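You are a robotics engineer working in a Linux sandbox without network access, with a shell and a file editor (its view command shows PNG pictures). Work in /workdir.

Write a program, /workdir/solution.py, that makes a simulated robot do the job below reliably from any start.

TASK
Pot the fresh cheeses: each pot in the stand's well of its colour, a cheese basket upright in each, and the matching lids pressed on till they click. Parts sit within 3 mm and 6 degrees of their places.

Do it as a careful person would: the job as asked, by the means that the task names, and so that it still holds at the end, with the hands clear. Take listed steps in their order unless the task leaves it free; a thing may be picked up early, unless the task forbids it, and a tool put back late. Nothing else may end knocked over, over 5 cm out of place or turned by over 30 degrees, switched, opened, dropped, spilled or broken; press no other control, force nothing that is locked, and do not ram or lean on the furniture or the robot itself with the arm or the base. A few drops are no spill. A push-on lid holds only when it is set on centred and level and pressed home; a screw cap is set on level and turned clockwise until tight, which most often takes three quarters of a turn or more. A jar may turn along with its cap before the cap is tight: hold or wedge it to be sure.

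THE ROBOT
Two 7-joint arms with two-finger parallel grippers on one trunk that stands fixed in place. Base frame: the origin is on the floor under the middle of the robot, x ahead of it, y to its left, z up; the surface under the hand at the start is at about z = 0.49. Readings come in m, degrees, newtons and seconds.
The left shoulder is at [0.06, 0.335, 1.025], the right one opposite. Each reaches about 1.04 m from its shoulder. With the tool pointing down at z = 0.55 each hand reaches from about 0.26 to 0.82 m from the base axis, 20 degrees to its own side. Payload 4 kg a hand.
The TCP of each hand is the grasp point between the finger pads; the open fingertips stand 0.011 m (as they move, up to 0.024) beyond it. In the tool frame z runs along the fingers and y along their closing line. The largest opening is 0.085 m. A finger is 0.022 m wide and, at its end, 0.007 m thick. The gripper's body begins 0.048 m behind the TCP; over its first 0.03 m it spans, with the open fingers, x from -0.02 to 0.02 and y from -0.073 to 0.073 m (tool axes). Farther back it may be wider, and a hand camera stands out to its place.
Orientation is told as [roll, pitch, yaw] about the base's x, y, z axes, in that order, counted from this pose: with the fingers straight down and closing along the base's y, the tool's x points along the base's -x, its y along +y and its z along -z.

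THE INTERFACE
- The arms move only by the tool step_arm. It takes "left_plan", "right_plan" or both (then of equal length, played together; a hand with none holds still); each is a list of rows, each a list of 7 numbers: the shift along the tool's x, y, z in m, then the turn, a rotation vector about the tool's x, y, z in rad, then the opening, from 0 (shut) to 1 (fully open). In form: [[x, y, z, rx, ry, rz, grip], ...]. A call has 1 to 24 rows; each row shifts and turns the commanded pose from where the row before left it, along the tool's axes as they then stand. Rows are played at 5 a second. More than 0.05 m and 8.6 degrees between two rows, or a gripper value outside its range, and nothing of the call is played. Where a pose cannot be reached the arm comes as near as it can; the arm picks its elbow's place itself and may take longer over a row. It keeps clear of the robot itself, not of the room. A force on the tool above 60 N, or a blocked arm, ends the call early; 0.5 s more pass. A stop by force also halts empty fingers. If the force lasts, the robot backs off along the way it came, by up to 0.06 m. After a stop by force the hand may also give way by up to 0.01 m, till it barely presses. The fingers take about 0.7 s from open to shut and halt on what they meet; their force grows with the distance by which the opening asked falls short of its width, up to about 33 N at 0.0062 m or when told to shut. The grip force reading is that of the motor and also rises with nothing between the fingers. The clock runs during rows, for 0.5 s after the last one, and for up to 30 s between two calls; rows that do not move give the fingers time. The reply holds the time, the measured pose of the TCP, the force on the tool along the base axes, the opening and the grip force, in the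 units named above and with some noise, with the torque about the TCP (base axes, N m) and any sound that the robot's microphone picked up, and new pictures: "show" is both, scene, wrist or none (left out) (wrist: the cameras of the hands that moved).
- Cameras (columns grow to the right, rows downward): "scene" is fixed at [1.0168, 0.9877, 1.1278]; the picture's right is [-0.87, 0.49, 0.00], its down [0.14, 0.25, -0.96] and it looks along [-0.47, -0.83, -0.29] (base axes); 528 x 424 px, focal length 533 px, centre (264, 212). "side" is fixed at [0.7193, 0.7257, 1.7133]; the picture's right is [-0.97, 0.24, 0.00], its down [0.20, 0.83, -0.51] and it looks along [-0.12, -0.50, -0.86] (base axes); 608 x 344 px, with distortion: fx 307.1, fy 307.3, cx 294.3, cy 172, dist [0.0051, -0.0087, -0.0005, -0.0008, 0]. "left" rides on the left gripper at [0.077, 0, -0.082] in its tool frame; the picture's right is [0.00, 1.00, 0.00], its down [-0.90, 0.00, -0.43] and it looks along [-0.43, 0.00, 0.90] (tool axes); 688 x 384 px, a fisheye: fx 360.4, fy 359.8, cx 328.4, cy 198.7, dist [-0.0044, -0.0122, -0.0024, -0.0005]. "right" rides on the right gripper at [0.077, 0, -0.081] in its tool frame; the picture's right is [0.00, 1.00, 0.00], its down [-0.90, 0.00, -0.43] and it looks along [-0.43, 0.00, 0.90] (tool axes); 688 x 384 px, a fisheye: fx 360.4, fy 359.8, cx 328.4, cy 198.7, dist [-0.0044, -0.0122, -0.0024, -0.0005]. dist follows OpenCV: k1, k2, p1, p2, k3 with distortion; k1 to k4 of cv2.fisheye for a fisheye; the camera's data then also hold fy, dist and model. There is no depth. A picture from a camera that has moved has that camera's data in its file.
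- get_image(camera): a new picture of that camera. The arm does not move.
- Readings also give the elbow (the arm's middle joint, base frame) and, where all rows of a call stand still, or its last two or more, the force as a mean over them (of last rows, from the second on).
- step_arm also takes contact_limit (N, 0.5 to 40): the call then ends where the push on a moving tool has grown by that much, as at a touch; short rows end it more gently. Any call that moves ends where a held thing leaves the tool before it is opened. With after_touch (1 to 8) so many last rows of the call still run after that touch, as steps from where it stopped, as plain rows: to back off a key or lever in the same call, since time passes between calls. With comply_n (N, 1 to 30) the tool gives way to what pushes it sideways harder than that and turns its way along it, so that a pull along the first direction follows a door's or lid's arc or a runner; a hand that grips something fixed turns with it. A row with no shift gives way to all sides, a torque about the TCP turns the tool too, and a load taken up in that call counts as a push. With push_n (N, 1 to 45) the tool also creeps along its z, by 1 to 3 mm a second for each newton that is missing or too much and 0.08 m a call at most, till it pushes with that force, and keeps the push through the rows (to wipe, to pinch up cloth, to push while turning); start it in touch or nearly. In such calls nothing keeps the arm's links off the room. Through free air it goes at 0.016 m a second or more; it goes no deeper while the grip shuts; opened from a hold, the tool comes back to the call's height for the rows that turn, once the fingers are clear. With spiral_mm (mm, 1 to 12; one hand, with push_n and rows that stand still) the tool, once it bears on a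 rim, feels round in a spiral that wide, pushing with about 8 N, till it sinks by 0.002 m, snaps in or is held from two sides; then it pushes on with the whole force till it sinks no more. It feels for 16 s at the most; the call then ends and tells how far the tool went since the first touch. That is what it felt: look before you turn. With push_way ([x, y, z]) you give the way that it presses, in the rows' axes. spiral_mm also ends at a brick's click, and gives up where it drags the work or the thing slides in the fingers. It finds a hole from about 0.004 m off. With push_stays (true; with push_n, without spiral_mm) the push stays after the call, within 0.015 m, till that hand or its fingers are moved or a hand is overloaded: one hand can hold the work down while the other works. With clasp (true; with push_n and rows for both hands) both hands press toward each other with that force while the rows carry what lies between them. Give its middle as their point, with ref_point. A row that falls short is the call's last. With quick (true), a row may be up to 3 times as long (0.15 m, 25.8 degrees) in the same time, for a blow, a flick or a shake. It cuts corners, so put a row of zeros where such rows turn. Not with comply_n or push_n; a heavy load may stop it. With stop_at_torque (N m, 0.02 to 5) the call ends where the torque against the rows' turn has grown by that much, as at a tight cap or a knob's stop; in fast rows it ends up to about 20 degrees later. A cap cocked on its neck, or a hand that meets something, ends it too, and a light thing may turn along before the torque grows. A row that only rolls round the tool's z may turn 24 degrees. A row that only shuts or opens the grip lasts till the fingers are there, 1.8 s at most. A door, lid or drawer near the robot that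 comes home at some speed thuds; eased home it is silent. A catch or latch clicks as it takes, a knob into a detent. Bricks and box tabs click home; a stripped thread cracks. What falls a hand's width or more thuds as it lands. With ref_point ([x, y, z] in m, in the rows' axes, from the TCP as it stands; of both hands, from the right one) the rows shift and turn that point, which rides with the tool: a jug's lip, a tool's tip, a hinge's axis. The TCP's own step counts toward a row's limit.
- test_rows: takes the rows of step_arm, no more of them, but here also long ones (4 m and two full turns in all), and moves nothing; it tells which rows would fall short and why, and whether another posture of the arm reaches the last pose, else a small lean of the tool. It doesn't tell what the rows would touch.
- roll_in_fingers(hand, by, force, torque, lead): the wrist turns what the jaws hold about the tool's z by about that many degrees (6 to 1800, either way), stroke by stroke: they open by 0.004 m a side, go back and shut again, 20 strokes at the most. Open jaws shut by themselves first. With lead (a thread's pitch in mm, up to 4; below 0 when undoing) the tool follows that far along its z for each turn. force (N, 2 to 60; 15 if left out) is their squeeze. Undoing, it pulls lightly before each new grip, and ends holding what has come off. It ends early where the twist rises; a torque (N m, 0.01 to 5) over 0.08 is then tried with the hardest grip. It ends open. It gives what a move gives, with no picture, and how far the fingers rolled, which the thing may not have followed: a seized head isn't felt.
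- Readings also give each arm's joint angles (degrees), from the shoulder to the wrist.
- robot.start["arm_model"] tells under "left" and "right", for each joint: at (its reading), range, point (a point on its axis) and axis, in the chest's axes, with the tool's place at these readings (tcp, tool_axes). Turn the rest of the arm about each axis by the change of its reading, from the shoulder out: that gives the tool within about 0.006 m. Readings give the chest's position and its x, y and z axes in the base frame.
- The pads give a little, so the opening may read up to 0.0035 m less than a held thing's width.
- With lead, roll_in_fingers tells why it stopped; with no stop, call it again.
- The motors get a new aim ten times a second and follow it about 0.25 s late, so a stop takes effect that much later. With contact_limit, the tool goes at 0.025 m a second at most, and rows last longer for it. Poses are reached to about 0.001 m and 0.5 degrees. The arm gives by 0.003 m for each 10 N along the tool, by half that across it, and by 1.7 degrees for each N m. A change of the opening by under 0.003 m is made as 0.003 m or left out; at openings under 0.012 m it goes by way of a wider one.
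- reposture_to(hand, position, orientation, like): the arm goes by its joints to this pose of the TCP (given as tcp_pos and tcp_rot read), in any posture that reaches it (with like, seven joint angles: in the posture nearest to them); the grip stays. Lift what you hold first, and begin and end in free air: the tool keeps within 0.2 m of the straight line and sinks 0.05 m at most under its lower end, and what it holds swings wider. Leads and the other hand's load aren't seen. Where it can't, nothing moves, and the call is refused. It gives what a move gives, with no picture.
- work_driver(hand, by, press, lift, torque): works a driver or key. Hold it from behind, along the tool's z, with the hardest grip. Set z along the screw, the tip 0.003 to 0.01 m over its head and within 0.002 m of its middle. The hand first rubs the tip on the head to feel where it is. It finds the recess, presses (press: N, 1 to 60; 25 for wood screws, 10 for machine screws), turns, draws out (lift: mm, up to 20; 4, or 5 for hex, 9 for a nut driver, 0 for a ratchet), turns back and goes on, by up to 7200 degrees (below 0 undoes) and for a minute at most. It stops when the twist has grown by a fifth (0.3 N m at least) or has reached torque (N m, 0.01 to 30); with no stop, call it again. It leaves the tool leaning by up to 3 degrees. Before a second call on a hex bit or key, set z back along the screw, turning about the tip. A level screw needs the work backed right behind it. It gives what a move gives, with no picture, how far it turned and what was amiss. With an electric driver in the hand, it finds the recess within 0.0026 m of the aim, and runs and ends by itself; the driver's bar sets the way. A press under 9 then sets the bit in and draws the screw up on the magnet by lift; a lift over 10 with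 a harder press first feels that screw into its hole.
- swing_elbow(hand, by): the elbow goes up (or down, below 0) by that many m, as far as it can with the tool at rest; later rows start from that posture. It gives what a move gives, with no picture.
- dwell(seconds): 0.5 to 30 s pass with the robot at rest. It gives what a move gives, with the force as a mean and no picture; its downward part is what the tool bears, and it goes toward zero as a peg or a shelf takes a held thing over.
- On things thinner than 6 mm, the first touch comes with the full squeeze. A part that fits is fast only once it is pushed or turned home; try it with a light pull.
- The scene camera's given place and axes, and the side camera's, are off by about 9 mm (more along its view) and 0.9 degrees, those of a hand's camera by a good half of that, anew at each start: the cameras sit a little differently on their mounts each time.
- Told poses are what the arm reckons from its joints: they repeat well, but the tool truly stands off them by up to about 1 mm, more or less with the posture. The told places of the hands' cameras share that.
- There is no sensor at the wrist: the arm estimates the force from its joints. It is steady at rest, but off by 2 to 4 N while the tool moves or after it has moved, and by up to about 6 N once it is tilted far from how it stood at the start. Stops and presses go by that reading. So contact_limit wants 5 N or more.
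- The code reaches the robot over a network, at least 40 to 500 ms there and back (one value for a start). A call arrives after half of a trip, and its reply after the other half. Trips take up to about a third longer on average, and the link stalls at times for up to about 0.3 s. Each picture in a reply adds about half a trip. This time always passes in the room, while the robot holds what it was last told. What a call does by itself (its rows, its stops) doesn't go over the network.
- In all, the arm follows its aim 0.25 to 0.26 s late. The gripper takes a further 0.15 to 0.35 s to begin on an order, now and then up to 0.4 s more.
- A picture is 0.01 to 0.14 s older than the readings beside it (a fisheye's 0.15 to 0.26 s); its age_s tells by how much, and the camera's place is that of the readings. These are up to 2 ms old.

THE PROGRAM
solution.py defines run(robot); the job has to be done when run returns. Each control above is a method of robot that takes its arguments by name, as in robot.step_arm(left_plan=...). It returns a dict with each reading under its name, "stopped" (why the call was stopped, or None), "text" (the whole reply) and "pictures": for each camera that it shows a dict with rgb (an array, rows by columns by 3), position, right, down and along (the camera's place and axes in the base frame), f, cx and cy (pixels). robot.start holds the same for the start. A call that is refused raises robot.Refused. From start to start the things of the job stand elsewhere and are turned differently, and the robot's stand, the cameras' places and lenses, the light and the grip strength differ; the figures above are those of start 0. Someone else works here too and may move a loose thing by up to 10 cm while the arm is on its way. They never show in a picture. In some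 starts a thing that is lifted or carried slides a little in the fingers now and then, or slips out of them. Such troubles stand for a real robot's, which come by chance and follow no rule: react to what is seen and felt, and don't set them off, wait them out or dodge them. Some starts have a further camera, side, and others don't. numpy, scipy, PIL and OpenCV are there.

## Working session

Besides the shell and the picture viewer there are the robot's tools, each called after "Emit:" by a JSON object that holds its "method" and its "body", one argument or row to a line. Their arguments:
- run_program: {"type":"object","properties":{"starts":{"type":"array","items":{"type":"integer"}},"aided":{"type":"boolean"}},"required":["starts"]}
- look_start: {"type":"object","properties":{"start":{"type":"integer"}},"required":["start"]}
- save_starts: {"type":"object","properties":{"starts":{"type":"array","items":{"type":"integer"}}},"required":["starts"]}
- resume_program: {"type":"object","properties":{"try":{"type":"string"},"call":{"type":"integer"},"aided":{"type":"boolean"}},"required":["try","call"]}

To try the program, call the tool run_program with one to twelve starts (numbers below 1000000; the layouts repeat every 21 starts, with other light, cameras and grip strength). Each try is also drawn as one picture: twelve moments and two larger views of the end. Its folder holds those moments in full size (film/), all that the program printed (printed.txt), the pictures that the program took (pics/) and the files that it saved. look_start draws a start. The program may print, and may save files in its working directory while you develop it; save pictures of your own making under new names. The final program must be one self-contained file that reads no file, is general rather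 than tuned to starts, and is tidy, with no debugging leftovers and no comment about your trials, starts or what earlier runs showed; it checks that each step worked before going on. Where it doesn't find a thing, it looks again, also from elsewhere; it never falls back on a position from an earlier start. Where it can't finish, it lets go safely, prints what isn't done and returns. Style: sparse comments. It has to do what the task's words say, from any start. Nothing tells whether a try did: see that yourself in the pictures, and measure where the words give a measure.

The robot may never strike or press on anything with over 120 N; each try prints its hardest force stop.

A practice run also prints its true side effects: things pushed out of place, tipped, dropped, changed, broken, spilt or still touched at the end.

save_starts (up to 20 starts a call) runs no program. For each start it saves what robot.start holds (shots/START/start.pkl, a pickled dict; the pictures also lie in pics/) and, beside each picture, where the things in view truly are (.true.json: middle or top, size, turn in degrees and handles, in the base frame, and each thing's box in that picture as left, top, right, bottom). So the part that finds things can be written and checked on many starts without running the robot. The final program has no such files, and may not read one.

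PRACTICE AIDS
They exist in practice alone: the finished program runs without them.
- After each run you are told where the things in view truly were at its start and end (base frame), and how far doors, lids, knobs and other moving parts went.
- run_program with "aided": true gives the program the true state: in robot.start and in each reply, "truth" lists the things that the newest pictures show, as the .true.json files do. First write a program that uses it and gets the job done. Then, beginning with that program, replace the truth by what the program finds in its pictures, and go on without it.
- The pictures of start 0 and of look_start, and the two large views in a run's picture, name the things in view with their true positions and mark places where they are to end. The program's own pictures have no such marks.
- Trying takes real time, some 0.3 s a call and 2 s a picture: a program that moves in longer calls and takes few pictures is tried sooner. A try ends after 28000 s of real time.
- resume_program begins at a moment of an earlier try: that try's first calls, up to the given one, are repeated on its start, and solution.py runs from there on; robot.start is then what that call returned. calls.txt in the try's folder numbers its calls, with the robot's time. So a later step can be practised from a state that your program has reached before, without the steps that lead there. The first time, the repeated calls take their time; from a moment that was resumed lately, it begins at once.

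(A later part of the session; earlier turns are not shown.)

```bash
cd /workdir; cat src/a_head.py src/b_view.py src/c_shape.py
```

```text
"""Pot the fresh cheeses: pots into their wells, a basket into each, the lids pressed on."""
import collections
import contextlib
import itertools

import cv2
import numpy as np
from scipy.spatial.transform import Rotation

UP = np.array([0.0, 0.0, 1.0])
DOWN = np.diag([-1.0, 1.0, -1.0])
OPENING = 0.085
LENS = np.array([0.077, 0.0, -0.082])
GAZE = np.array([-0.43, 0.0, 0.903])
COLOURS = ("blue", "red", "yellow", "green")


def unit(v):
    return v / (np.linalg.norm(v, axis=-1, keepdims=True) + 1e-12)


def turn(v):
    return Rotation.from_rotvec(v).as_matrix()


def rotvec(R):
    return Rotation.from_matrix(R).as_rotvec()


def angle(a, b):
    return np.degrees(np.arccos(np.clip(np.sum(unit(a) * unit(b), axis=-1), -1, 1)))


def swing(a, b):
    """Rotation vector of the shortest turn from direction a to b."""
    return unit(np.cross(a, b) + [1e-9, 0, 0]) * np.radians(angle(a, b))


def heading(degrees):
    return np.array([np.cos(np.radians(degrees)), np.sin(np.radians(degrees)), 0.0])


def attitude(lean, twist):
    return turn(lean) @ turn(twist * UP) @ DOWN


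def lean_twist(R):
    lean = swing(-UP, R[:, 2])
    flat = turn(-lean) @ R @ DOWN
    return lean, np.arctan2(flat[1, 0], flat[0, 0])


def ramp(x, zero, one):
    return np.clip((x - zero) / (one - zero), 0, 1)


def fingertip(width):
    """How far the fingertips stand beyond the TCP at this opening."""
    return 0.011 + 0.0571 * (np.sqrt(1 - (width / 0.1142 - 0.103) ** 2) - 0.767)


def finger_boxes(width):
    """Corners of the pads, knuckles and links of both fingers, in the tool frame."""
    tip, y = fingertip(width), width / 2
    boxes = [((-0.011, 0.011), (y, y + 0.008), (tip - 0.038, tip)),
             ((-0.014, 0.014), (y, y + 0.017), (tip - 0.05, tip - 0.03)),
             ((-0.02, 0.02), (y - 0.004, y + 0.032), (-0.09, tip - 0.04))]
    return [np.array(list(itertools.product(*box))) * [1, side, 1] for box in boxes for side in (1, -1)]


class View:
    """A hand camera's picture, sorted into colours, with the pose that it was taken from."""

    def __init__(self, picture, arm):
        self.arm, self.tool = arm, arm.pose()
        self.lens = {key: picture[key] for key in ("f", "fy", "cx", "cy", "dist")}
        self.told = np.array(picture["position"]), np.stack([picture[k] for k in ("right", "down", "along")], 1)
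        self.rgb = np.asarray(picture["rgb"])
        self.width = arm.read("grip_width")
        self.settle()
        self.sort()

    def settle(self):
        place, axes = self.told
        self.place, self.axes = place + axes @ self.arm.mount[:3], axes @ turn(self.arm.mount[3:])
        self.free = self.unhidden()

    def project(self, points):
        x, lens = (points - self.place) @ self.axes, self.lens
        r = np.hypot(x[..., 0], x[..., 1]) + 1e-12
        t = np.minimum(np.arctan2(r, x[..., 2]), 1.3)
        t = t * np.polyval([*lens["dist"][::-1], 1], t * t) / r
        return np.stack([lens["f"] * t * x[..., 0] + lens["cx"], lens["fy"] * t * x[..., 1] + lens["cy"]], -1)

    def rays(self, pixels):
        lens = self.lens
        x = (np.asarray(pixels) - [lens["cx"], lens["cy"]]) / [lens["f"], lens["fy"]]
        t = r = np.linalg.norm(x, axis=-1, keepdims=True)
        for _ in range(5):
            t = r / np.polyval([*lens["dist"][::-1], 1], np.minimum(t * t, 1.7))
        return np.concatenate([unit(x) * np.sin(t), np.cos(t)], -1) @ self.axes.T

    def sample(self, layer, pixels):
        return cv2.remap(layer, pixels.astype(np.float32), None, cv2.INTER_LINEAR)

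    def unhidden(self):
        """Where the picture shows the room: not the fingers, and not the fisheye's dark corners."""
        mask = np.zeros(self.rgb.shape[:2], np.uint8)
        cv2.circle(mask, (round(self.lens["cx"]), round(self.lens["cy"])), round(self.lens["f"] * 0.98), 255, -1)
        p, R = self.tool
        for box in finger_boxes(self.width):
            self.cover(mask, p + np.linspace(box[:, None], box[None], 5).reshape(-1, 3) @ R.T)
        return cv2.erode(mask, np.ones((7, 7), np.uint8), borderValue=0)

    def sort(self):
        soft = cv2.GaussianBlur(self.rgb, (0, 0), 0.8).astype(np.float32) / 255
        top = soft.max(2)
        slate = (self.free > 0) & (top > 0.14) & (top < 0.52) & (soft.min(2) > 0.65 * top)
        if slate.mean() > 0.08:
            self.arm.grey = np.median(soft[slate], 0)
        gain = np.float32([0.97, 1.0, 1.05]) * self.arm.grey[1] / self.arm.grey
        hue, sat, val = cv2.split(cv2.cvtColor(soft * gain, cv2.COLOR_RGB2HSV))
        hue, light = (hue + 60) % 360 - 60, val / self.arm.grey[1]
        lit, bright, clipped = ramp(val, 0.08, 0.16), ramp(light, 1.4, 1.8), ramp(top, 0.93, 0.99)
        layers = {"red": ramp(hue, -35, -25) * ramp(hue - 8 * sat, 19, 13) * ramp(sat, 0.27, 0.4) * lit,
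                  "yellow": ramp(hue, 34, 38) * ramp(hue, 68, 60) * ramp(sat - 0.13 * clipped, 0.27, 0.4) * ramp(light, 0.9, 1.3),
                  "green": ramp(hue - 14 * bright, 46, 58) * ramp(hue, 175, 160) * ramp(sat + 0.08 * ramp(hue, 70, 95), 0.2, 0.3) * lit,
                  "blue": ramp(hue, 190, 200) * ramp(hue, 245, 230) * ramp(sat, 0.25, 0.4) * lit,
                  "white": ramp(sat, 0.27, 0.15) * bright,
                  "board": ramp(sat, 0.35, 0.25) * (1 - bright),
                  "wood": ramp(hue, 15, 22) * ramp(hue - 20 * clipped, 42, 36) * ramp(sat, 0.14, 0.22) * ramp(sat, 0.75, 0.65)}
        self.layers = {name: np.uint8(255 * layer) for name, layer in layers.items()}

    def cover(self, mask, points, margin=0):
        """Blank out the convex outline of these points."""
        outline = cv2.convexHull(np.int32(self.project(points)))
        cv2.fillConvexPoly(mask, outline, 0)
        cv2.polylines(mask, [outline], True, 0, 2 * margin + 1)

    def hide(self, thing):
        self.cover(self.free, thing.hull(), 6)

    def facing(self, point, limit=58):
        return angle(point - self.place, self.axes[:, 2]) < limit


class Shape:
    """A solid of revolution, given by its outline (radius, height) in mm, with its middle as the origin."""

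    def __init__(self, outline, mouth=(0, 0), legible=0.0):
        outline = np.array(outline, float) / 1000
        self.radius, self.height = outline.max(0)
        self.outline = outline - [0, self.height / 2]
        self.mouth, self.legible = np.array(mouth) / 1000 - [0, self.height / 2], legible
        self.normals = unit(np.diff(outline, axis=0)[:, ::-1] * [1, -1])
        self.solid = np.zeros((400, 200), np.uint8)
        cv2.fillPoly(self.solid, [np.int32(np.round(self.outline * 5000 + [0, 200]))], 1)

    def contains(self, points):
        r = np.minimum(np.hypot(points[..., 0], points[..., 1]) * 5000 + 0.5, 199)
        return self.solid[np.clip(points[..., 2] * 5000 + 200.5, 0, 399).astype(int), r.astype(int)] > 0

    def contour(self, eye):
        """Points of the silhouette and of the mouth seen from the eye, the way out at each, and which are the mouth's."""
        (r, h), (nr, nh) = self.outline.T, self.normals.T
        bearing, off = np.arctan2(eye[1], eye[0]), np.hypot(eye[0], eye[1])
        phi = np.linspace(0, 2 * np.pi, 48, endpoint=False)
        rest = nh * (eye[2] - h[:-1]) - nr * r[:-1]
        facing = nr[:, None] * off * np.cos(phi) + rest[:, None] > 0
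        corner, at = np.nonzero(facing[:-1] != facing[1:])
        spots = [np.column_stack([self.outline[corner + 1], phi[at], self.normals[corner] + self.normals[corner + 1],
                                  np.ones(len(at))])]
        for i in np.nonzero(np.abs(rest) < np.abs(nr) * off)[0]:
            count = round(np.linalg.norm(self.outline[i + 1] - self.outline[i]) / 0.003)
            limb = np.arccos(-rest[i] / (nr[i] * off))
            spots += [[[*self.outline[i] + (self.outline[i + 1] - self.outline[i]) * (k + 0.5) / count, side, *self.normals[i], 0]]
                      for k in range(count) for side in (limb, -limb)]
        outer = sum(map(len, spots))
        if np.linalg.norm(eye) < self.legible and eye[2] > self.height / 2 + 0.3 * off:
            spots.append([[*self.mouth, a, -1, 0, 1] for a in phi])
        r, h, phi, nr, nh, rim = np.concatenate(spots).T[..., None]
        radial = np.hstack([np.cos(phi + bearing), np.sin(phi + bearing), 0 * phi])
        points, normal, circular = r * radial + h * UP, nr * radial + nh * UP, np.cross(UP, radial)
        ray = unit(points - eye)
        out = unit(np.cross(np.where(rim > 0, circular, np.cross(normal, circular)), ray))
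        out *= np.sign(np.sum(out * normal, 1, keepdims=True))
        beside = (points + 0.0005 * out)[:, None] + ray[:, None] * np.linspace(-0.07, 0.07, 71)[:, None]
        mouth = np.arange(len(points)) >= outer
        keep = ~self.contains(beside).any(1) | mouth
        if mouth.any() and self is SHAPES["pot"]:
            # The pot's glaze is too thin at its lip to give an edge.
            top = points + ray * (self.height / 2 - points[:, 2:]) / ray[:, 2:]
            keep &= mouth | (np.hypot(top[:, 0], top[:, 1]) > self.mouth[0] + 0.0055)
        return points[keep], out[keep], mouth[keep]


SHAPES = {
    "pot": Shape([(0, 0), (24, 0), (26.1, 2), (26.1, 39), (29, 41), (29, 42.5), (26.2, 44), (26.2, 49), (25.2, 50), (0, 50)],
                 mouth=(22.2, 48.6), legible=1.0),
    "basket": Shape([(0, 0), (18.3, 0), (22.1, 6), (22.1, 58), (0, 58)], mouth=(20.2, 58), legible=0.17),
    "lid": Shape([(0, 0), (29.6, 0), (29.6, 21), (27.8, 23), (0, 23)]),
    "well": Shape([(30, 0), (34.7, 0), (34.7, 13), (33.7, 14), (28.7, 14), (26.7, 11), (26.7, 0), (30, 0)]),
}
RESTING = np.diag([0.02, 0.02, 0, 0, 0, 0.4])
LEVEL = np.diag([0.02, 0.02, 0.02, 0, 0, 0.4])
FREE = np.diag([0.02, 0.02, 0.01, 0.25, 0.25, 0.25])


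class Thing:
    def __init__(self, kind, colour, centre, axis=UP):
        self.kind, self.colour, self.shape = kind, colour, SHAPES[kind]
        self.centre, self.axis, self.settled = np.array(centre, float), np.array(axis, float), False

    def __str__(self):
        return self.kind if self.kind == "basket" else f"{self.colour} {self.kind}"

    def copy(self):
        return Thing(self.kind, self.colour, self.centre, self.axis)

    def point(self, height):
        return self.centre + self.axis * (height - self.shape.height / 2)

    def apart(self, other):
        """How far the foot or the top is from the other's."""
        return max(np.linalg.norm(self.point(h) - other.point(h)) for h in (0, max(self.shape.height, 0.045)))

    def distance(self, points):
        """Signed distance from the cylinder that encloses the thing."""
        offset = points - self.centre
        along = offset @ self.axis
        across = np.sqrt(np.maximum(np.sum(offset * offset, -1) - along ** 2, 0)) - self.shape.radius
        along = np.abs(along) - self.shape.height / 2
        return np.hypot(np.maximum(across, 0), np.maximum(along, 0)) + np.minimum(np.maximum(across, along), 0)

    def hull(self):
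        """Points on the thing's surface that span it."""
        spokes = np.array([heading(a) for a in range(0, 360, 20)])
        r, h = self.shape.outline[1:-1].T[..., None, None]
        return self.centre + (r * spokes + h * UP).reshape(-1, 3) @ turn(swing(UP, self.axis)).T

    def lay(self):
        """Give the axis the slope that it has when the thing lies on its side."""
        self.axis = unit(unit(self.axis * [1, 1, 0]) + 0.074 * (self.kind == "pot") * UP)
        return self

    def rest_on(self, height):
        self.centre[2] += height - self.hull()[:, 2].min()
        return self

    def moved(self, p, R):
        """The thing, given in the frame (p, R), in the frame around it."""
        return Thing(self.kind, self.colour, p + R @ self.centre, R @ self.axis)

    def seen_from(self, p, R):
        return self.moved(-p @ R, R.T)

    def contour(self, view, others=()):
        """The part of the silhouette that is neither hidden in this view nor before its own colour."""
        frame = turn(swing(UP, self.axis))
        points, out, mouth = self.shape.contour((view.place - self.centre) @ frame)
        points, out = self.centre + points @ frame.T, out @ frame.T
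        shown = view.sample(view.free, view.project(points[None]))[0] == 255
        sight = unit(view.place - self.centre)
        for other in others:
            offset = other.centre - self.centre
            if other is not self and np.linalg.norm(np.cross(offset, sight)) < 0.075:
                reach = np.linspace(-0.04, 0.04, 21) + offset @ sight
                path = (points + 0.001 * out)[:, None] + unit(view.place - points)[:, None] * reach[:, None]
                hit = other.shape.contains((path - other.centre) @ turn(swing(UP, other.axis)))
                shown &= ~(hit & ((reach > -0.003) | (other.colour == self.colour) & ~mouth[:, None])).any(1)
        return points[shown], out[shown], mouth[shown]

    def edges(self, view, reach, others=()):
        """For each point of the silhouette: how far out the picture has its edge, and how surely."""
        points, out, mouth = self.contour(view, others)
        if len(points) < 8:
            return points[:0], out[:0], np.zeros(0), np.zeros(0)
        step = 0.6 * np.linalg.norm(view.place - self.centre) / view.lens["f"]
        count = int(reach / step) + 3
        offsets = np.arange(-count - 7, count + 8) * step
        middle, ahead = view.project(np.stack([points, points + out * 0.001]))
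        pixels = middle[:, None] + (ahead - middle)[:, None] * offsets[:, None] / 0.001
        rgb = view.sample(view.rgb, pixels).astype(np.float32)
        member = view.sample(view.layers[self.colour], pixels).astype(np.float32) / 255
        change = (rgb[:, 8:-6] + rgb[:, 9:-5] - rgb[:, 6:-8] - rgb[:, 5:-9]) / 2
        slope = np.where(mouth[:, None], np.maximum(-change.sum(2) / 1.7, 0), np.linalg.norm(change, axis=2))
        near = cv2.blur(member, (5, 1))
        inside, outside = np.maximum(near[:, 3:-11], 0.8 * mouth[:, None]), near[:, 11:-3] * ~mouth[:, None]
        clear = cv2.erode(view.sample(view.free, pixels), np.ones((1, 7), np.uint8))[:, 7:-7] == 255
        merit = slope / (slope + 25) * (0.1 + 0.9 * inside) * (1 - 0.9 * outside) * clear
        merit[:, 1:-1] *= (slope[:, 1:-1] >= slope[:, :-2]) & (slope[:, 1:-1] >= slope[:, 2:])
        best = 1 + np.argmax((merit / (1 + (offsets[7:-7] / reach) ** 2))[:, 1:-1], 1)
        rows = np.arange(len(points))
        before, peak, after = (slope[rows, best + k] for k in (-1, 0, 1))
        fine = np.clip((after - before) / (2 * (2 * peak - before - after) + 1e-6), -0.5, 0.5)
        return points, out, offsets[7 + best] + fine * step, merit[rows, best]

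    def match(self, views, others=(), slack=0.0):
        """How well the views bear this pose out, from 0 to 1, and on how many points of the silhouette."""
        scores = [np.zeros(0)]
        for view in views:
            if view.facing(self.centre):
                tolerance = 0.0006 + slack + 0.002 * np.linalg.norm(self.centre - view.place)
                _, _, gap, merit = self.edges(view, 0.002 + slack, others)
                scores.append(np.minimum(merit / 0.5, 1) * np.exp(-(gap / tolerance) ** 2))
        scores = np.concatenate(scores)
        return scores.sum() / (len(scores) + 3), len(scores)


def fit(groups, views, reaches, freedom, others=(), arms=()):
    """Move rigid groups of things, and the camera mounts of the arms, till the silhouettes lie on the edges."""
    size = 6 * (len(groups) + len(arms))
    slack = np.repeat([0.004, 0.008], 3)
    total = np.concatenate([np.zeros(6 * len(groups)), *(arm.mount / slack for arm in arms)])
    for reach in reaches:
        pivots = [np.mean([thing.centre for thing in group], 0) for group in groups]
        lines, gaps, weights = [np.zeros((0, size))], [np.zeros(0)], [np.zeros(0)]
        for view, (i, group) in itertools.product(views, enumerate(groups)):
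            for thing in group:
                if not view.facing(thing.centre):
                    continue
                points, out, gap, merit = thing.edges(view, reach, others)
                line = np.zeros((len(gap), size))
                line[:, 6 * i:6 * i + 6] = np.hstack([out, np.cross(points - pivots[i], out)]) @ freedom
                if view.arm in arms:
                    at = 6 * (len(groups) + arms.index(view.arm))
                    line[:, at:at + 6] = -np.hstack([out @ view.axes, np.cross(points - view.place, out) @ view.axes]) * slack
                noise = 0.0003 + 0.003 * np.linalg.norm(thing.centre - view.place) + 0.2 * reach
                lines.append(line), gaps.append(gap), weights.append(merit ** 2 / noise ** 2)
        lines, gaps, weights = map(np.concatenate, (lines, gaps, weights))
        step = np.zeros(size)
        for scale in (1.0, 0.5, 0.3, 0.3):
            weighted = lines.T * weights / (1 + ((gaps - lines @ step) / (scale * reach)) ** 2) ** 2
            step = np.linalg.solve(weighted @ lines + np.eye(size), weighted @ gaps - total)
        total += step
        for group, pivot, move in zip(groups, pivots, step.reshape(-1, 6) @ freedom.T):
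            for thing in group:
                thing.centre = pivot + move[:3] + turn(move[3:]) @ (thing.centre - pivot)
                thing.axis = turn(move[3:]) @ thing.axis
        for arm, mount in zip(arms, total.reshape(-1, 6)[len(groups):]):
            arm.mount = mount * slack
        for view in views if arms else ():
            view.settle()
```

```bash
cd /workdir; cat src/d_scene.py
```

```text
CELL = 0.004
GRID = np.stack(np.meshgrid(np.arange(0.2, 1.05, CELL), np.arange(-0.5, 0.85, CELL), indexing="ij"), -1)
COARSE = (0.014, 0.01, 0.006, 0.004, 0.003, 0.002)
FINE = (0.005, 0.003, 0.002, 0.0015)
SLACK = 0.001
BOARD = STAND = 0.014
KINDS = ("pot", "basket", "lid")
SEAT = {"pot": 0.0, "basket": 0.004, "lid": 0.043}


def from_above(views, names, height):
    """Colour layers of the views laid onto a level plane, and the weight with which each cell is seen."""
    points = np.dstack([GRID, np.full(GRID.shape[:2], height)])
    sums, seen = np.zeros((len(names), *GRID.shape[:2]), np.float32), np.zeros(GRID.shape[:2], np.float32)
    for view in views:
        pixels = view.project(points)
        weight = view.sample(view.free, pixels) / 255 * np.maximum(unit(view.place - points)[..., 2], 0) ** 4
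        sums += [view.sample(view.layers[name], pixels) / 255 * weight for name in names]
        seen += weight
    return sums / (seen + 0.01), seen


def find_wells(views, heights):
    """Four rings, one of each colour, on the corners of the stand's rectangle."""
    radius = np.hypot(*np.mgrid[-12:13, -12:13]) * CELL
    ring, outside = np.abs(radius - 0.031) < 0.004, np.abs(radius - 0.043) < 0.004
    kernel = np.float32(ring / ring.sum() - outside / outside.sum())
    best = 2.0, None
    for height in heights:
        peaks = []
        for layer in from_above(views, COLOURS, height)[0]:
            score = cv2.filter2D(np.float32(layer), -1, kernel)
            cells = np.argwhere((score == cv2.dilate(score, np.ones((9, 9)))) & (score > 0.3))
            peaks.append(sorted(((score[i, j], *GRID[i, j]) for i, j in cells), reverse=True)[:4])
        for choice in map(np.array, itertools.product(*peaks)):
            spans = sorted(np.linalg.norm(a - b) for a, b in itertools.combinations(choice[:, 1:], 2))
            score = choice[:, 0].sum() - 20 * np.abs(spans - np.repeat([0.092, 0.096, 0.133], 2)).max()
            if score > best[0]:
                best = score, [Thing("well", c, [x, y, height - 0.003]) for c, (_, x, y) in zip(COLOURS, choice)]
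    return best[1]


def seat(kind, well):
    """A thing of this kind where it belongs at this well."""
    return Thing(kind, "white" if kind == "basket" else well.colour, well.point(SEAT[kind] + SHAPES[kind].height / 2))


class Scene:
    """What is known of the work top: the stand with what sits in it, and the loose parts."""

    def __init__(self, wells):
        self.wells, self.seated, self.loose = wells, [], []
        self.ground = self.room = None
        self.examined = []

    @property
    def board(self):
        return np.mean([well.point(0)[2] for well in self.wells]) - STAND

    @property
    def table(self):
        return self.board - BOARD

    @property
    def levels(self):
        return np.array([self.table, self.board, self.board + STAND])

    def everything(self):
        return self.wells + self.seated + self.loose

    def stand_frame(self):
        centres = np.array([well.centre for well in self.wells])
        side = unit(min(centres[1:] - centres[0], key=np.linalg.norm) * [1, 1, 0])
        return centres.mean(0) * [1, 1, 0] + self.board * UP, np.stack([side, np.cross(UP, side), UP], 1)

    def square_up(self):
        """Put the wells exactly on the corners of the stand's rectangle."""
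        middle, frame = self.stand_frame()
        corners = np.array([(well.centre - middle) @ frame for well in self.wells])
        for well, corner in zip(self.wells, corners):
            well.centre = middle + frame @ (np.sign(corner) * [0.046, 0.048, STAND + well.shape.height / 2])

    def unsupported(self, thing):
        """How far the thing is from resting on the table, the board or the stand."""
        return np.abs(thing.hull()[:, 2].min() - self.levels).min()

    def missing(self, kind, colour):
        known = sum(thing.kind == kind and thing.colour == colour for thing in self.seated + self.loose)
        return known < (4 if kind == "basket" else 1)

    def blobs(self, view, colour):
        """Places under patches of this colour that no known thing explains, the most telling first."""
        mask = np.uint8((view.layers[colour] > 127) & (view.free > 0))
        for thing in self.everything():
            if view.facing(thing.centre, 70):
                view.cover(mask, thing.hull(), 2)
        if colour == "white":
            middle, frame = self.stand_frame()
            outline = [[*np.clip(0.115 * heading(a)[:2], -0.096, 0.096), z] for a in range(0, 360, 10) for z in (0, STAND)]
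            view.cover(mask, middle + np.array(outline) @ frame.T, 2)
        _, _, stats, _ = cv2.connectedComponentsWithStats(cv2.morphologyEx(mask, cv2.MORPH_OPEN, np.ones((3, 3))))
        for left, top, width, height, area in stats[1:]:
            ray = view.rays([left + width / 2, top + height / 2])
            reach = (self.board + 0.018 - view.place[2]) / min(ray[2], -0.1)
            spot, scale = view.place + reach * ray, reach / view.lens["f"]
            inside = (spot[:2] > GRID[0, 0]).all() and (spot[:2] < GRID[-1, -1]).all()
            if inside and ray[2] < -0.6 and area * scale ** 2 > 0.0003 and 0.035 < max(width, height) * scale < 0.11:
                yield abs(np.sqrt(width * height) * scale - 0.06) + 0.05 * ray[2], spot

    def identify(self, kinds, colour, spot, views):
        """The kind and pose that best explain the views at this spot."""
        others = self.everything()
        probe = Thing(kinds[0], colour, spot)
        views = [view for view in views if view.facing(spot)]
        views = sorted(views, key=lambda v: -len(probe.contour(v, others)[0]) / np.linalg.norm(v.place - spot) ** 2)[:5]
        axes = [UP, -UP] + [heading(a) for a in range(0, 360, 45)] + [unit(UP + 0.4 * heading(a)) for a in range(0, 360, 90)]
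        guesses = [Thing(kind, colour, spot, axis).rest_on(self.board - 0.005) for kind in kinds for axis in axes]

        def doubt(guess):
            return 0.15 * ramp(self.unsupported(guess), 0.002, 0.005) + 0.1 * (guess.axis[2] < -0.5)

        for reaches, keep in ((COARSE[:3], 6), (COARSE[3:] + FINE, 1)):
            for guess in guesses:
                fit([[guess]], views, reaches, FREE, others)
            guesses = sorted(guesses, key=lambda guess: doubt(guess) - guess.match(views, others)[0])[:keep]
        return guesses[0], *guesses[0].match(views, others)

    def detect(self, views):
        """Look in the views for the parts that are not known."""
        for colour in (*COLOURS, "white"):
            tried = []
            while kinds := [kind for kind in (["basket"] if colour == "white" else ["pot", "lid"]) if self.missing(kind, colour)]:
                spots = [blob for view in views for blob in self.blobs(view, colour)
                         if all(np.linalg.norm(blob[1] - old) > 0.015 for old in tried)]
                if not spots or len(tried) > 12:
                    break
                tried.append(min(spots, key=lambda blob: blob[0])[1])
                thing, score, count = self.identify(kinds, colour, tried[-1], views)
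                note('try', colour, tried[-1], thing, thing.centre, thing.axis, score, count)
                if score > 0.45 and count > 50 and abs(thing.hull()[:, 2].min() - self.board) < 0.05:
                    self.settle(thing, views)
                    self.loose.append(thing)

    def settle(self, thing, views):
        """Refine a thing's pose; if it nearly stands or lies on a level surface, make it do so exactly."""
        fit([[thing]], views, FINE, FREE, self.everything())
        upright = Thing(thing.kind, thing.colour, thing.centre, UP * np.sign(thing.axis[2]))
        ideal = min(upright, thing.copy().lay(), key=lambda pose: angle(pose.axis, thing.axis))
        ideal.rest_on(min(self.levels, key=lambda level: abs(level - ideal.hull()[:, 2].min())))
        thing.settled = angle(ideal.axis, thing.axis) < 8 and abs(ideal.centre[2] - thing.centre[2]) < 0.004
        if thing.settled:
            thing.centre, thing.axis = ideal.centre, ideal.axis
            fit([[thing]], views, FINE, RESTING, self.everything())

    def confirm(self, thing, view):
        """Whether the thing is still about where it was; if so, its pose is refreshed."""
        others, options = [other for other in self.everything() if other is not thing], []
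        for reaches in (FINE[1:], COARSE[1:3] + FINE):
            guess = thing.copy()
            fit([[guess]], [view], reaches, RESTING, others)
            options.append((*guess.match([view], others, SLACK), guess))
        score, count, guess = max(options, key=lambda option: option[0])
        note('confirm', thing, guess.centre - thing.centre, score, count)
        if score < 0.45 or count < 20 or np.linalg.norm(guess.centre - thing.centre) > 0.008:
            return False
        thing.centre, thing.axis = guess.centre, guess.axis
        return True

    def sits_right(self, part, views):
        """Whether the views show the part at its seat rather than beside it, raised or askew."""
        others, guess, free = [other for other in self.everything() if other is not part], part.copy(), part.copy()
        fit([[guess]], views, FINE[1:], RESTING, others)
        fit([[free]], views, COARSE[2:], FREE, others)
        (score, count), rival = guess.match(views, others, SLACK), free.match(views, others, SLACK)[0]
        note('seated', part, guess.centre - part.centre, score, count, 'free', free.centre - part.centre, angle(free.axis, UP), rival)
        if count < 15:
            return True
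        return score > 0.3 and guess.apart(part) < 0.003 and not (free.apart(part) > 0.005 and rival > score + 0.15)

    def stand_match(self, parts, views):
        scores, counts = np.array([part.match(views, parts + self.loose, SLACK) for part in parts]).T
        return scores @ counts / max(counts.sum(), 1), counts.sum()

    def follow_stand(self, views):
        """Whether the stand is about where it was; if so, its pose is refreshed."""
        parts = [part.copy() for part in self.wells + self.seated]
        fit([parts], views, FINE, RESTING, parts + self.loose)
        score, count = self.stand_match(parts, views)
        note('stand', parts[0].centre - self.wells[0].centre, score, count)
        if count < 40 or score < 0.45:
            return False
        for part, fitted in zip(self.wells + self.seated, parts):
            part.centre = fitted.centre
        return True

    def regain_stand(self, views):
        """Find the stand after it has been moved, and take along what sits in it."""
        rings = find_wells(views, [self.wells[0].point(0.01)[2]])
        if rings is None:
            return False
        old, new = (np.array([well.centre for well in wells]) for wells in (self.wells, rings))
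        a, b = ((centres - centres.mean(0)) @ [1, 1j, 0] for centres in (old, new))
        R, shift = turn(np.angle(np.vdot(a, b)) * UP), (new - old).mean(0) * [1, 1, 0]
        parts = self.wells + self.seated
        for part in parts:
            part.centre = old.mean(0) + shift + R @ (part.centre - old.mean(0))
        fit([parts], views, COARSE, RESTING, self.everything())
        return self.follow_stand(views)

    def stack(self, well):
        """What sits in this well, from the bottom up."""
        return [part for part in self.seated if np.linalg.norm((part.centre - well.centre)[:2]) < 0.01]

    def ready(self, kind, colour="white"):
        """The wells that can take a thing of this kind and colour now."""
        return [well for well in self.wells if len(self.stack(well)) == KINDS.index(kind) and colour in ("white", well.colour)]

    def update(self, views):
        """Forget what the views no longer show in its place, and find it anew."""
        if not self.follow_stand(views):
            self.regain_stand(views)
        for stack in map(self.stack, self.wells):
            while stack and not self.sits_right(stack[-1], [view for view in views if view.facing(stack[-1].centre, 45)]):
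                self.seated.remove(stack.pop())
        for thing in list(self.loose):
            near = [view for view in views if view.facing(thing.centre, 45)]
            score, count = thing.match(near, self.everything(), SLACK)
            note('update', thing, score, count) if count else 0
            if count > 40 and score < 0.45:
                self.loose.remove(thing)
            elif count > 200:
                self.settle(thing, near)
        self.detect(views)
        for thing in list(self.loose):
            for well in self.ready(thing.kind, thing.colour):
                if np.linalg.norm(seat(thing.kind, well).centre - thing.centre) < 0.004 and angle(thing.axis, UP) < 7:
                    self.loose.remove(thing)
                    self.seated.append(seat(thing.kind, well))

    def surprises(self, view, place):
        """Whether the view shows something new close to this place."""
        spots = [spot for colour in (*COLOURS, "white") for _, spot in self.blobs(view, colour)
                 if np.linalg.norm((spot - place)[:2]) < 0.11 and all(np.linalg.norm(spot - old) > 0.025 for old in self.examined)]
        self.examined += spots
        return bool(spots)

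    def chart(self, views):
        """Map the board's outline, the clutter beside it and the level places where things can be set down."""
        (dark,), seen = from_above(views, ["board"], self.board)
        _, labels, stats, _ = cv2.connectedComponentsWithStats(np.uint8(dark > 0.5))
        cells = np.argwhere(labels == 1 + np.argmax(stats[1:, cv2.CC_STAT_AREA]))
        board = np.zeros(seen.shape, np.uint8)
        cv2.fillConvexPoly(board, np.int32(np.round(cv2.boxPoints(cv2.minAreaRect(np.int32(cells[:, ::-1]))))), 1)
        bare, seen = np.zeros(seen.shape), np.zeros(seen.shape, bool)
        points = np.dstack([GRID, np.full(seen.shape, self.table + 0.02)])
        for view in views:
            mask, pixels = view.free.copy(), view.project(points)
            for thing in self.loose:
                if view.facing(thing.centre, 70):
                    view.cover(mask, thing.hull(), 4)
            shown = (view.sample(mask, pixels) == 255) & (unit(view.place - points)[..., 2] > 0.7)
            bare = np.maximum(bare, shown * sum(view.sample(view.layers[name], pixels) / 255 for name in ("wood", "board")))
            seen |= shown
        clutter = cv2.morphologyEx(np.uint8(seen & (bare < 0.3) & (board == 0)), cv2.MORPH_OPEN, np.ones((5, 5)))
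        self.ground = cv2.dilate(np.float32(BOARD * board + 0.035 * clutter), np.ones((3, 3)))
        beside = (bare > 0.5) & (board == 0) & (cv2.distanceTransform(1 - board, cv2.DIST_L2, 3) * CELL < 0.2)
        self.room = sum(cv2.distanceTransform(np.uint8(level), cv2.DIST_L2, 3) for level in (board, beside)) * CELL

    def clearance(self, points, skip=()):
        """The gaps from these points down to the work top and across to the nearest thing."""
        cells = np.clip(np.round((points[:, :2] - GRID[0, 0]) / CELL).astype(int), 0, np.array(GRID.shape[:2]) - 1)
        middle, frame = self.stand_frame()
        over_stand = np.abs((points - middle) @ frame[:, :2]).max(1) < 0.098
        ground = self.table + np.maximum(self.ground[tuple(cells.T)], (BOARD + STAND) * over_stand)
        low = points[points[:, 2] < self.board + 0.1]
        gaps = [thing.distance(low).min(initial=1) for thing in self.everything() if thing not in skip]
        return (points[:, 2] - ground).min(), min(gaps)

    def spots(self, skip):
        """Free level places with their cost, as points on the surface."""
        points = np.dstack([GRID, self.table + self.ground])[::5, ::5][self.room[::5, ::5] > 0.055]
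        middle, frame = self.stand_frame()
        gap = np.min([np.abs((points - middle) @ frame[:, :2]).max(1) - 0.095]
                     + [thing.distance(points) for thing in self.loose if thing is not skip], axis=0)
        cost = ramp(gap, 0.11, 0.06) + 0.3 * (points[:, 2] < self.board - 0.005)
        return points[gap > 0.06], cost[gap > 0.06]
```

```bash
cd /workdir; cat src/e_arm.py src/f_plan.py
```

```text
class Trouble(Exception):
    """A step did not go as planned; the job looks again and goes on."""


def hand_points(*widths):
    """Points all over the fingers, the palm, the camera and the wrist, in the tool frame."""
    boxes = [box for width in widths for box in finger_boxes(width)]
    boxes += [np.array(box) for box in ([(-0.038, -0.045, -0.15), (0.038, 0.045, -0.063)],
                                        [(0.04, -0.025, -0.115), (0.098, 0.025, -0.07)],
                                        [(-0.048, -0.048, -0.22), (0.085, 0.048, -0.15)])]
    return np.array([p for box in boxes for p in itertools.product(*np.linspace(box.min(0), box.max(0), 3).T)])


class Arm:
    def __init__(self, robot, side):
        self.robot, self.side, self.reply = robot, side, robot.start
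        model = robot.start["arm_model"][side]
        chest, axes = np.array(robot.start["chest position"]), np.array(robot.start["chest axes"])
        self.shoulder, elbow, wrist, tcp = (chest + np.array(p) @ axes for p in (*model["point"][1::2], model["tcp"]))
        self.links = [np.linalg.norm(a - b) for a, b in ((elbow, self.shoulder), (wrist, elbow), (tcp, wrist))]
        self.sense, self.zero = -np.sign(np.dot(model["axis"][6], model["tool_axes"][2])), 0.0
        self.zero = model["at"][6] - self.roll(wrist - elbow, (np.array(model["tool_axes"]) @ axes).T)
        self.outward = 1 if side == "left" else -1
        self.aim, self.width, self.held, self.heard = self.pose(), OPENING, None, ""
        self.floor = self.aim[0][2] - 0.06
        self.mount, self.grey = np.zeros(6), np.float32([0.31, 0.32, 0.335])

    def read(self, name):
        return self.reply[f"{self.side}_{name}"]

    def pose(self):
        R = Rotation.from_euler("xyz", self.read("tcp_rot"), degrees=True).as_matrix() @ DOWN
        return np.array(self.read("tcp_pos")), R

    def roll(self, forearm, R):
        hinge = np.cross(forearm, R[..., 2])
        turned = np.degrees(np.arctan2(np.sum(hinge * R[..., 1], -1), np.sum(hinge * R[..., 0], -1)))
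        return (self.zero + self.sense * turned + 180) % 360 - 180

    def posture(self, p, R):
        """Distance from shoulder to wrist and the wrist's three joint angles, with the elbow up and a little out."""
        upper, fore, hand = self.links
        span = p - hand * R[..., 2] - self.shoulder
        stretch, line = np.linalg.norm(span, axis=-1, keepdims=True), unit(span)
        along, up = (upper ** 2 - fore ** 2 + stretch ** 2) / (2 * stretch), unit(UP - line * line[..., 2:])
        bend = 0.93 * up + 0.37 * self.outward * np.cross(up, line)
        forearm = span - along * line - np.sqrt(np.maximum(upper ** 2 - along ** 2, 0)) * bend
        yaw = angle(np.cross(bend, line), np.cross(forearm, R[..., 2]))
        return stretch[..., 0], yaw, angle(forearm, R[..., 2]), self.roll(forearm, R)

    def strain(self, p, R):
        """Zero for an easy pose, growing toward the arm's limits, infinite beyond them."""
        stretch, yaw, pitch, roll = self.posture(p, R)
        over = np.stack(np.broadcast_arrays(
            (stretch - sum(self.links[:2]) + 0.045) / 0.033, (0.46 - stretch) / 0.08, (yaw - 55) / 40, (pitch - 95) / 15,
            (42 - pitch) / 20, (np.abs(roll) - 90) / 55, (-self.outward * p[..., 1] - 0.16) / 0.15))
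        return np.where(over.max(0) > 1, np.inf, (np.maximum(over, 0) ** 2).sum(0))

    def lifted(self, p, R, held=None):
        """The position, raised till the hand and its load clear everything on the work top."""
        points = np.vstack([HAND, *([held.hull()] if held else [])])
        lowest = (R[..., 2, :] @ points.T).min(-1)
        return p + np.maximum(self.floor - lowest - p[..., 2], 0)[..., None] * UP

    def play(self, rows, **options):
        for first in range(0, len(rows), 24):
            plan = [[*map(float, row), self.width / OPENING] for row in rows[first:first + 24]]
            self.reply = self.robot.step_arm(**{f"{self.side}_plan": plan}, **options)
            self.heard += "".join(line for line in self.reply["text"].splitlines() if line.startswith("heard"))
            if self.reply["stopped"]:
                self.aim = self.pose()
                return False
        return True

    def follow(self, way, pace=0.04, **options):
        """Move through the poses in straight lines; tells whether nothing stopped the arm."""
        rows, (p0, R0) = [], self.aim
        for p, R in way:
            v = rotvec(R0.T @ R)
            count = int(np.ceil(max(np.linalg.norm(p - p0) / pace, np.linalg.norm(v) / 0.145)))
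            rows += [[*(p - p0) @ R0 @ turn(v * i / count) / count, *v / count] for i in range(count)]
            p0, R0 = p, R
        self.aim = way[-1]
        return self.play(rows + [np.zeros(6)], **options)

    def off_by(self, p, R):
        at, turned = self.pose()
        return np.linalg.norm(at - p) + 0.1 * np.linalg.norm(rotvec(turned.T @ R))

    def move(self, way):
        """Follow the way through free air and make sure of its end."""
        for _ in range(3):
            if not self.follow(way):
                raise Trouble(f"the {self.side} arm was stopped: {self.reply['stopped']}")
            self.aim, way = self.pose(), way[-1:]
            if self.off_by(*way[0]) < 0.004:
                return
        raise Trouble(f"the {self.side} arm fell short")

    def travel(self, p, R):
        """Go to the pose above everything, turning the wrist the way that keeps it within its range."""
        p0, R0 = self.aim
        (lean0, twist0), (lean, twist) = lean_twist(R0), lean_twist(R)
        routes = []
        for end, dip in itertools.product(twist + 2 * np.pi * np.arange(-1, 2), (0, 0.5, 1)):
            count = 3 + int(max(abs(end - twist0), np.linalg.norm(lean - lean0)) / 0.55)
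            s = np.linspace(0, 1, count)[:, None]
            turns = attitude((lean0 + (lean - lean0) * s) * (1 - dip * np.sin(np.pi * s)), twist0 + (end - twist0) * s)
            places = self.lifted(p0 + (p - p0) * s, turns, self.held)
            roll = np.unwrap(self.posture(places, turns)[3], period=360)
            overrun = abs(roll[-1] - roll[0] + self.read("joint angles")[6]) / 30
            routes.append((overrun + dip + np.minimum(self.strain(places, turns), 4).max(), list(zip(places, turns))))
        self.move(min(routes, key=lambda route: route[0])[1] + [(p, R)])

    def feel(self, way):
        """Follow the way slowly, or till something is touched; tells whether the hand got to its end."""
        return self.follow(way, pace=0.01, contact_limit=9)

    def holding(self):
        return self.held is not None and self.read("grip_width") > self.width + 0.004

    def grip(self, width):
        self.width = min(width, OPENING)
        self.play([np.zeros(6)])

    def look(self):
        return View(self.robot.get_image(camera=self.side)["pictures"][self.side], self)

    def observe(self, target, distance, facing=180, slant=0):
        """Look at the target from about this distance, side and slant, or as near to that as is easy."""
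        out, options = unit((target - self.shoulder) * [1, 1, 0]), []
        for extra, twist in itertools.product(range(0, 50, 10), range(facing - 90, facing + 91, 15)):
            gaze = unit(np.tan(np.radians(extra)) * out + np.tan(np.radians(slant)) * heading(twist) - UP)
            R = attitude(swing(-UP, gaze), np.radians(twist)) @ turn(swing(GAZE, UP))
            p = self.lifted(target - distance * gaze - R @ LENS, R, self.held)
            options.append((self.strain(p, R) + extra / 15 + abs(twist - facing) / 45, p, R))
        cost, p, R = min(options, key=lambda option: option[0])
        if cost == np.inf:
            return []
        try:
            self.travel(p, R)
        except Trouble:
            if self.held:
                raise
        return [self.look()]

    def wound(self):
        """Whether the arm has drifted far from its usual posture."""
        joints = self.read("joint angles")
        return abs(joints[0]) > 100 or joints[1] < -5 or not -100 < joints[2] < 20 or abs(joints[4]) > 110 or joints[5] < 5

    def park(self):
        """Draw back beside the shoulder, where the other arm has room, and unwind if need be."""
        p, R = self.shoulder + [0.37, 0.14 * self.outward, 0.06], attitude(np.zeros(3), np.pi)
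        if self.off_by(p, R) > 0.01:
            with contextlib.suppress(Trouble):
                self.travel(p, R)
        if self.wound() and self.pose()[0][2] > self.floor + 0.1:
            with contextlib.suppress(self.robot.Refused):
                self.reply = self.robot.reposture_to(hand=self.side, position=list(map(float, p)), orientation=[0, 0, 180],
                                                     like=[0, 20, -25, 90, 10, 80, float(self.posture(p, R)[3])])
            self.aim = self.pose()
            note('unwound', self.side, self.read("joint angles"))


HAND = hand_points(OPENING, 0.0)


WIDTH = {"pot": 0.058, "basket": 0.044, "lid": 0.059}
ENTRY = {"pot": 0.014, "basket": 0.046, "lid": 0.019}
# Height of the pinch on the thing, how far the fingertips reach past it, and the cost of so shallow a grip.
GRIPS = {"pot": ((0.0415, 0.017, 0), (0.0415, 0.011, 0.8)),
         "basket": ((0.047, 0.008, 0), (0.036, 0.013, 0), (0.036, 0.008, 0.8)),
         "lid": ((0.0125, 0.0075, 0), (0.0135, 0.006, 0.2), (0.014, 0.004, 0.5))}
SKEWS = [sign * skew for skew in (10, 20, 30, 45, 60, 75, 90, 105, 120, 135, 150) for sign in (1, -1)]
TWISTS = turn(np.radians(np.arange(0, 360, 15))[:, None] * UP)
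HAND_AROUND = {kind: hand_points(width, width + 0.02) for kind, width in WIDTH.items()}
STANDOFF = 0.1

Place = collections.namedtuple("Place", "cost p R goal well", defaults=(None,) * 4)
NOWHERE = Place(np.inf)


def in_hand(thing, skew, height, bite):
    """The thing in the tool frame, gripped across its axis with the tool skewed from it by that many degrees."""
    axis = turn([0, np.radians(skew), 0]) @ -UP
    pinch = (fingertip(WIDTH[thing.kind]) - bite) * UP
    return Thing(thing.kind, thing.colour, pinch - axis * (height - thing.shape.height / 2), axis)


def aligned(held, axis):
    """The tool's attitudes, all round this axis, that bring the held thing into line with it."""
    return turn(swing(UP, axis)) @ TWISTS @ turn(swing(held.axis, UP))


def last_bit(held):
    """How far short of its seat the thing has to be let go, so that the fingertips stay off the rim that takes it."""
    if held.kind == "lid":
        return 0.0
    width = WIDTH[held.kind]
    tips = np.array(list(itertools.product((-0.011, 0.011), (-width / 2, width / 2), [fingertip(width)])))
    return max(ENTRY[held.kind] + 0.0025 - ((tips - held.point(0)) @ held.axis).min(), 0.0)


class Planner:
    """Chooses hands, grips and places. A thing that cannot go straight home is set down in between."""

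    def __init__(self, scene, arms):
        self.scene, self.arms, self.failed = scene, arms, []

    def hover(self, arm, p, R, held):
        """Where the camera sees the place past the held thing."""
        return arm.lifted(p + 0.07 * UP - 0.035 * unit(R[..., 0] * [1, 1, 0]), R, held)

    def standoff(self, arm, p, R):
        return arm.lifted(p - STANDOFF * R[..., 2], R)

    def cheapest(self, arm, costs, places, attitudes, kind, skip):
        """Of these poses, the best one in which the hand has room: its cost and its index."""
        hand, best = HAND_AROUND[kind], (np.inf, None)
        for i in np.argsort(costs)[:150]:
            if costs[i] >= best[0]:
                break
            p, R = places[i], attitudes[i]
            below, beside = self.scene.clearance(np.vstack([p + (hand - back * UP) @ R.T for back in (0, 0.03)]), skip)
            if below > 0.002 and beside > 0.002:
                failures = sum(side == arm.side and np.linalg.norm(p - q) < 0.03 and np.trace(R.T @ Q) > 2.7
                               for side, q, Q in self.failed)
                tight = 1.5 * ramp(beside, 0.016, 0.002) ** 2 + ramp(below, 0.0045, 0.002)
                best = min(best, (costs[i] + tight + 2 * failures, i))
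        return best

    def grasp(self, arm, thing, held):
        """The best pose from which the arm takes the thing so that it is held like this."""
        R = aligned(held, thing.axis)
        p, gaze = thing.centre - R @ held.centre, R @ GAZE
        costs = arm.strain(p, R) + arm.strain(self.standoff(arm, p, R), R) + arm.strain(arm.lifted(p, R, held), R)
        costs += (np.maximum(angle(gaze, -UP) - 30, 0) / 40) ** 2 + 0.3 * np.maximum(gaze[:, 0], 0)
        cost, i = self.cheapest(arm, np.where(R[:, 2, 2] < -0.5, costs, np.inf), p, R, thing.kind, [thing])
        return Place(cost, p[i], R[i]) if cost < np.inf else NOWHERE

    def release(self, arm, held, centres, costs, attitudes, skip):
        """The best of these places for the held thing's middle, in the best of these attitudes."""
        R = np.tile(attitudes, (len(centres), 1, 1))
        p = np.repeat(centres, len(attitudes), 0) - R @ held.centre
        costs = np.ravel(costs) + arm.strain(p, R) + arm.strain(self.hover(arm, p, R, held), R)
        cost, i = self.cheapest(arm, np.where(R[:, 2, 2] < -0.4, costs, np.inf), p, R, held.kind, skip)
        return Place(cost, p[i], R[i], held.moved(p[i], R[i])) if cost < np.inf else NOWHERE

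    def into(self, arm, held, well, attitudes, thing=None):
        goal, skew, gap = seat(held.kind, well), angle(held.axis, -UP), last_bit(held)
        if skew > 38 or gap > 0.016:
            return NOWHERE
        costs = (skew / 22) ** 2 + 0.3 * np.maximum((attitudes @ GAZE)[:, 0], 0)
        place = self.release(arm, held, [goal.centre + gap * UP], costs, attitudes, [thing, *self.scene.stack(well)])
        return place._replace(goal=goal, well=well)

    def relays(self, thing):
        """A few free spots within easy reach of both arms, with their costs."""
        points, costs = self.scene.spots(thing)
        R = np.broadcast_to(attitude(np.zeros(3), np.pi), (len(points), 3, 3))
        costs = costs + sum(np.minimum(arm.strain(points + height * UP, R), 2) for arm in self.arms for height in (0.03, 0.15))
        chosen = []
        for i in np.argsort(costs):
            if len(chosen) < 12 and all(np.linalg.norm(points[i] - points[j]) > 0.06 for j in chosen):
                chosen.append(i)
        return points[chosen], costs[chosen]

    def aside(self, arm, held, relays, thing=None):
        """The best place in between: upright if the grip allows, else lying so that it can be stood up next."""
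        (points, costs), skew = relays, angle(held.axis, -UP)
        if not len(points):
            return NOWHERE
        upright = NOWHERE
        if skew < 66:
            extra = np.repeat(costs + 2.5 + (skew / 60) ** 2, len(TWISTS))
            upright = self.release(arm, held, points + held.shape.height / 2 * UP, extra, aligned(held, UP), [thing])
        if upright.cost < 7 or skew < 25:
            return upright
        lying = Thing(held.kind, held.colour, np.zeros(3), [1, 0, 0]).lay().rest_on(0)
        R = TWISTS @ min(aligned(held, lying.axis), key=lambda option: option[2, 2])
        centres, onward = (points + lying.centre)[:, None], (TWISTS @ attitude([0, 0.7, 0], 0))[None]
        later = np.min([other.strain(centres, onward) + other.strain(centres + 0.1 * UP, onward) for other in self.arms], axis=0)
        extra = costs[:, None] + 7 + ((skew - 90) / 45) ** 2 + later
        return min(upright, self.release(arm, held, centres[:, 0], extra, R, [thing]), key=lambda place: place.cost)

    def place(self, arm, held, relays, thing=None):
        """Where to take the held thing: home if that is easy enough."""
        homes = [self.into(arm, held, well, aligned(held, UP), thing) for well in self.scene.ready(held.kind, held.colour)]
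        best = min([NOWHERE, *homes], key=lambda place: place.cost)
        return best if best.cost < 2.5 else min(best, self.aside(arm, held, relays, thing), key=lambda place: place.cost)

    def adjust(self, arm, place):
        """The same place for the thing as it sits in the fingers now, with the least turn of the hand."""
        R = (turn(swing(place.R @ arm.held.axis, place.goal.axis)) @ place.R)[None]
        if place.well:
            return self.into(arm, arm.held, place.well, R)
        return self.release(arm, arm.held, [place.goal.centre], 0, R, [])

    def pick(self, thing):
        """The arm and pose for the grip that brings the thing furthest on its way, or None."""
        best, relays = (np.inf, None), self.relays(thing)
        for skew, (height, bite, shallow), arm in itertools.product([0, *SKEWS], GRIPS[thing.kind], self.arms):
            held = in_hand(thing, skew, height, bite)
            grasp = self.grasp(arm, thing, held)
            cost = grasp.cost + shallow + 0.3 * (abs(skew) > 40 and height > 0.045)
            if cost + (0 if abs(skew) < 38 else 2.5 if abs(skew) < 66 else 7) < best[0]:
                cost += self.place(arm, held, relays, thing).cost
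                if cost < best[0]:
                    best = cost, (arm, grasp.p, grasp.R)
        note('pick', thing, best[0])
        return best[1]
```

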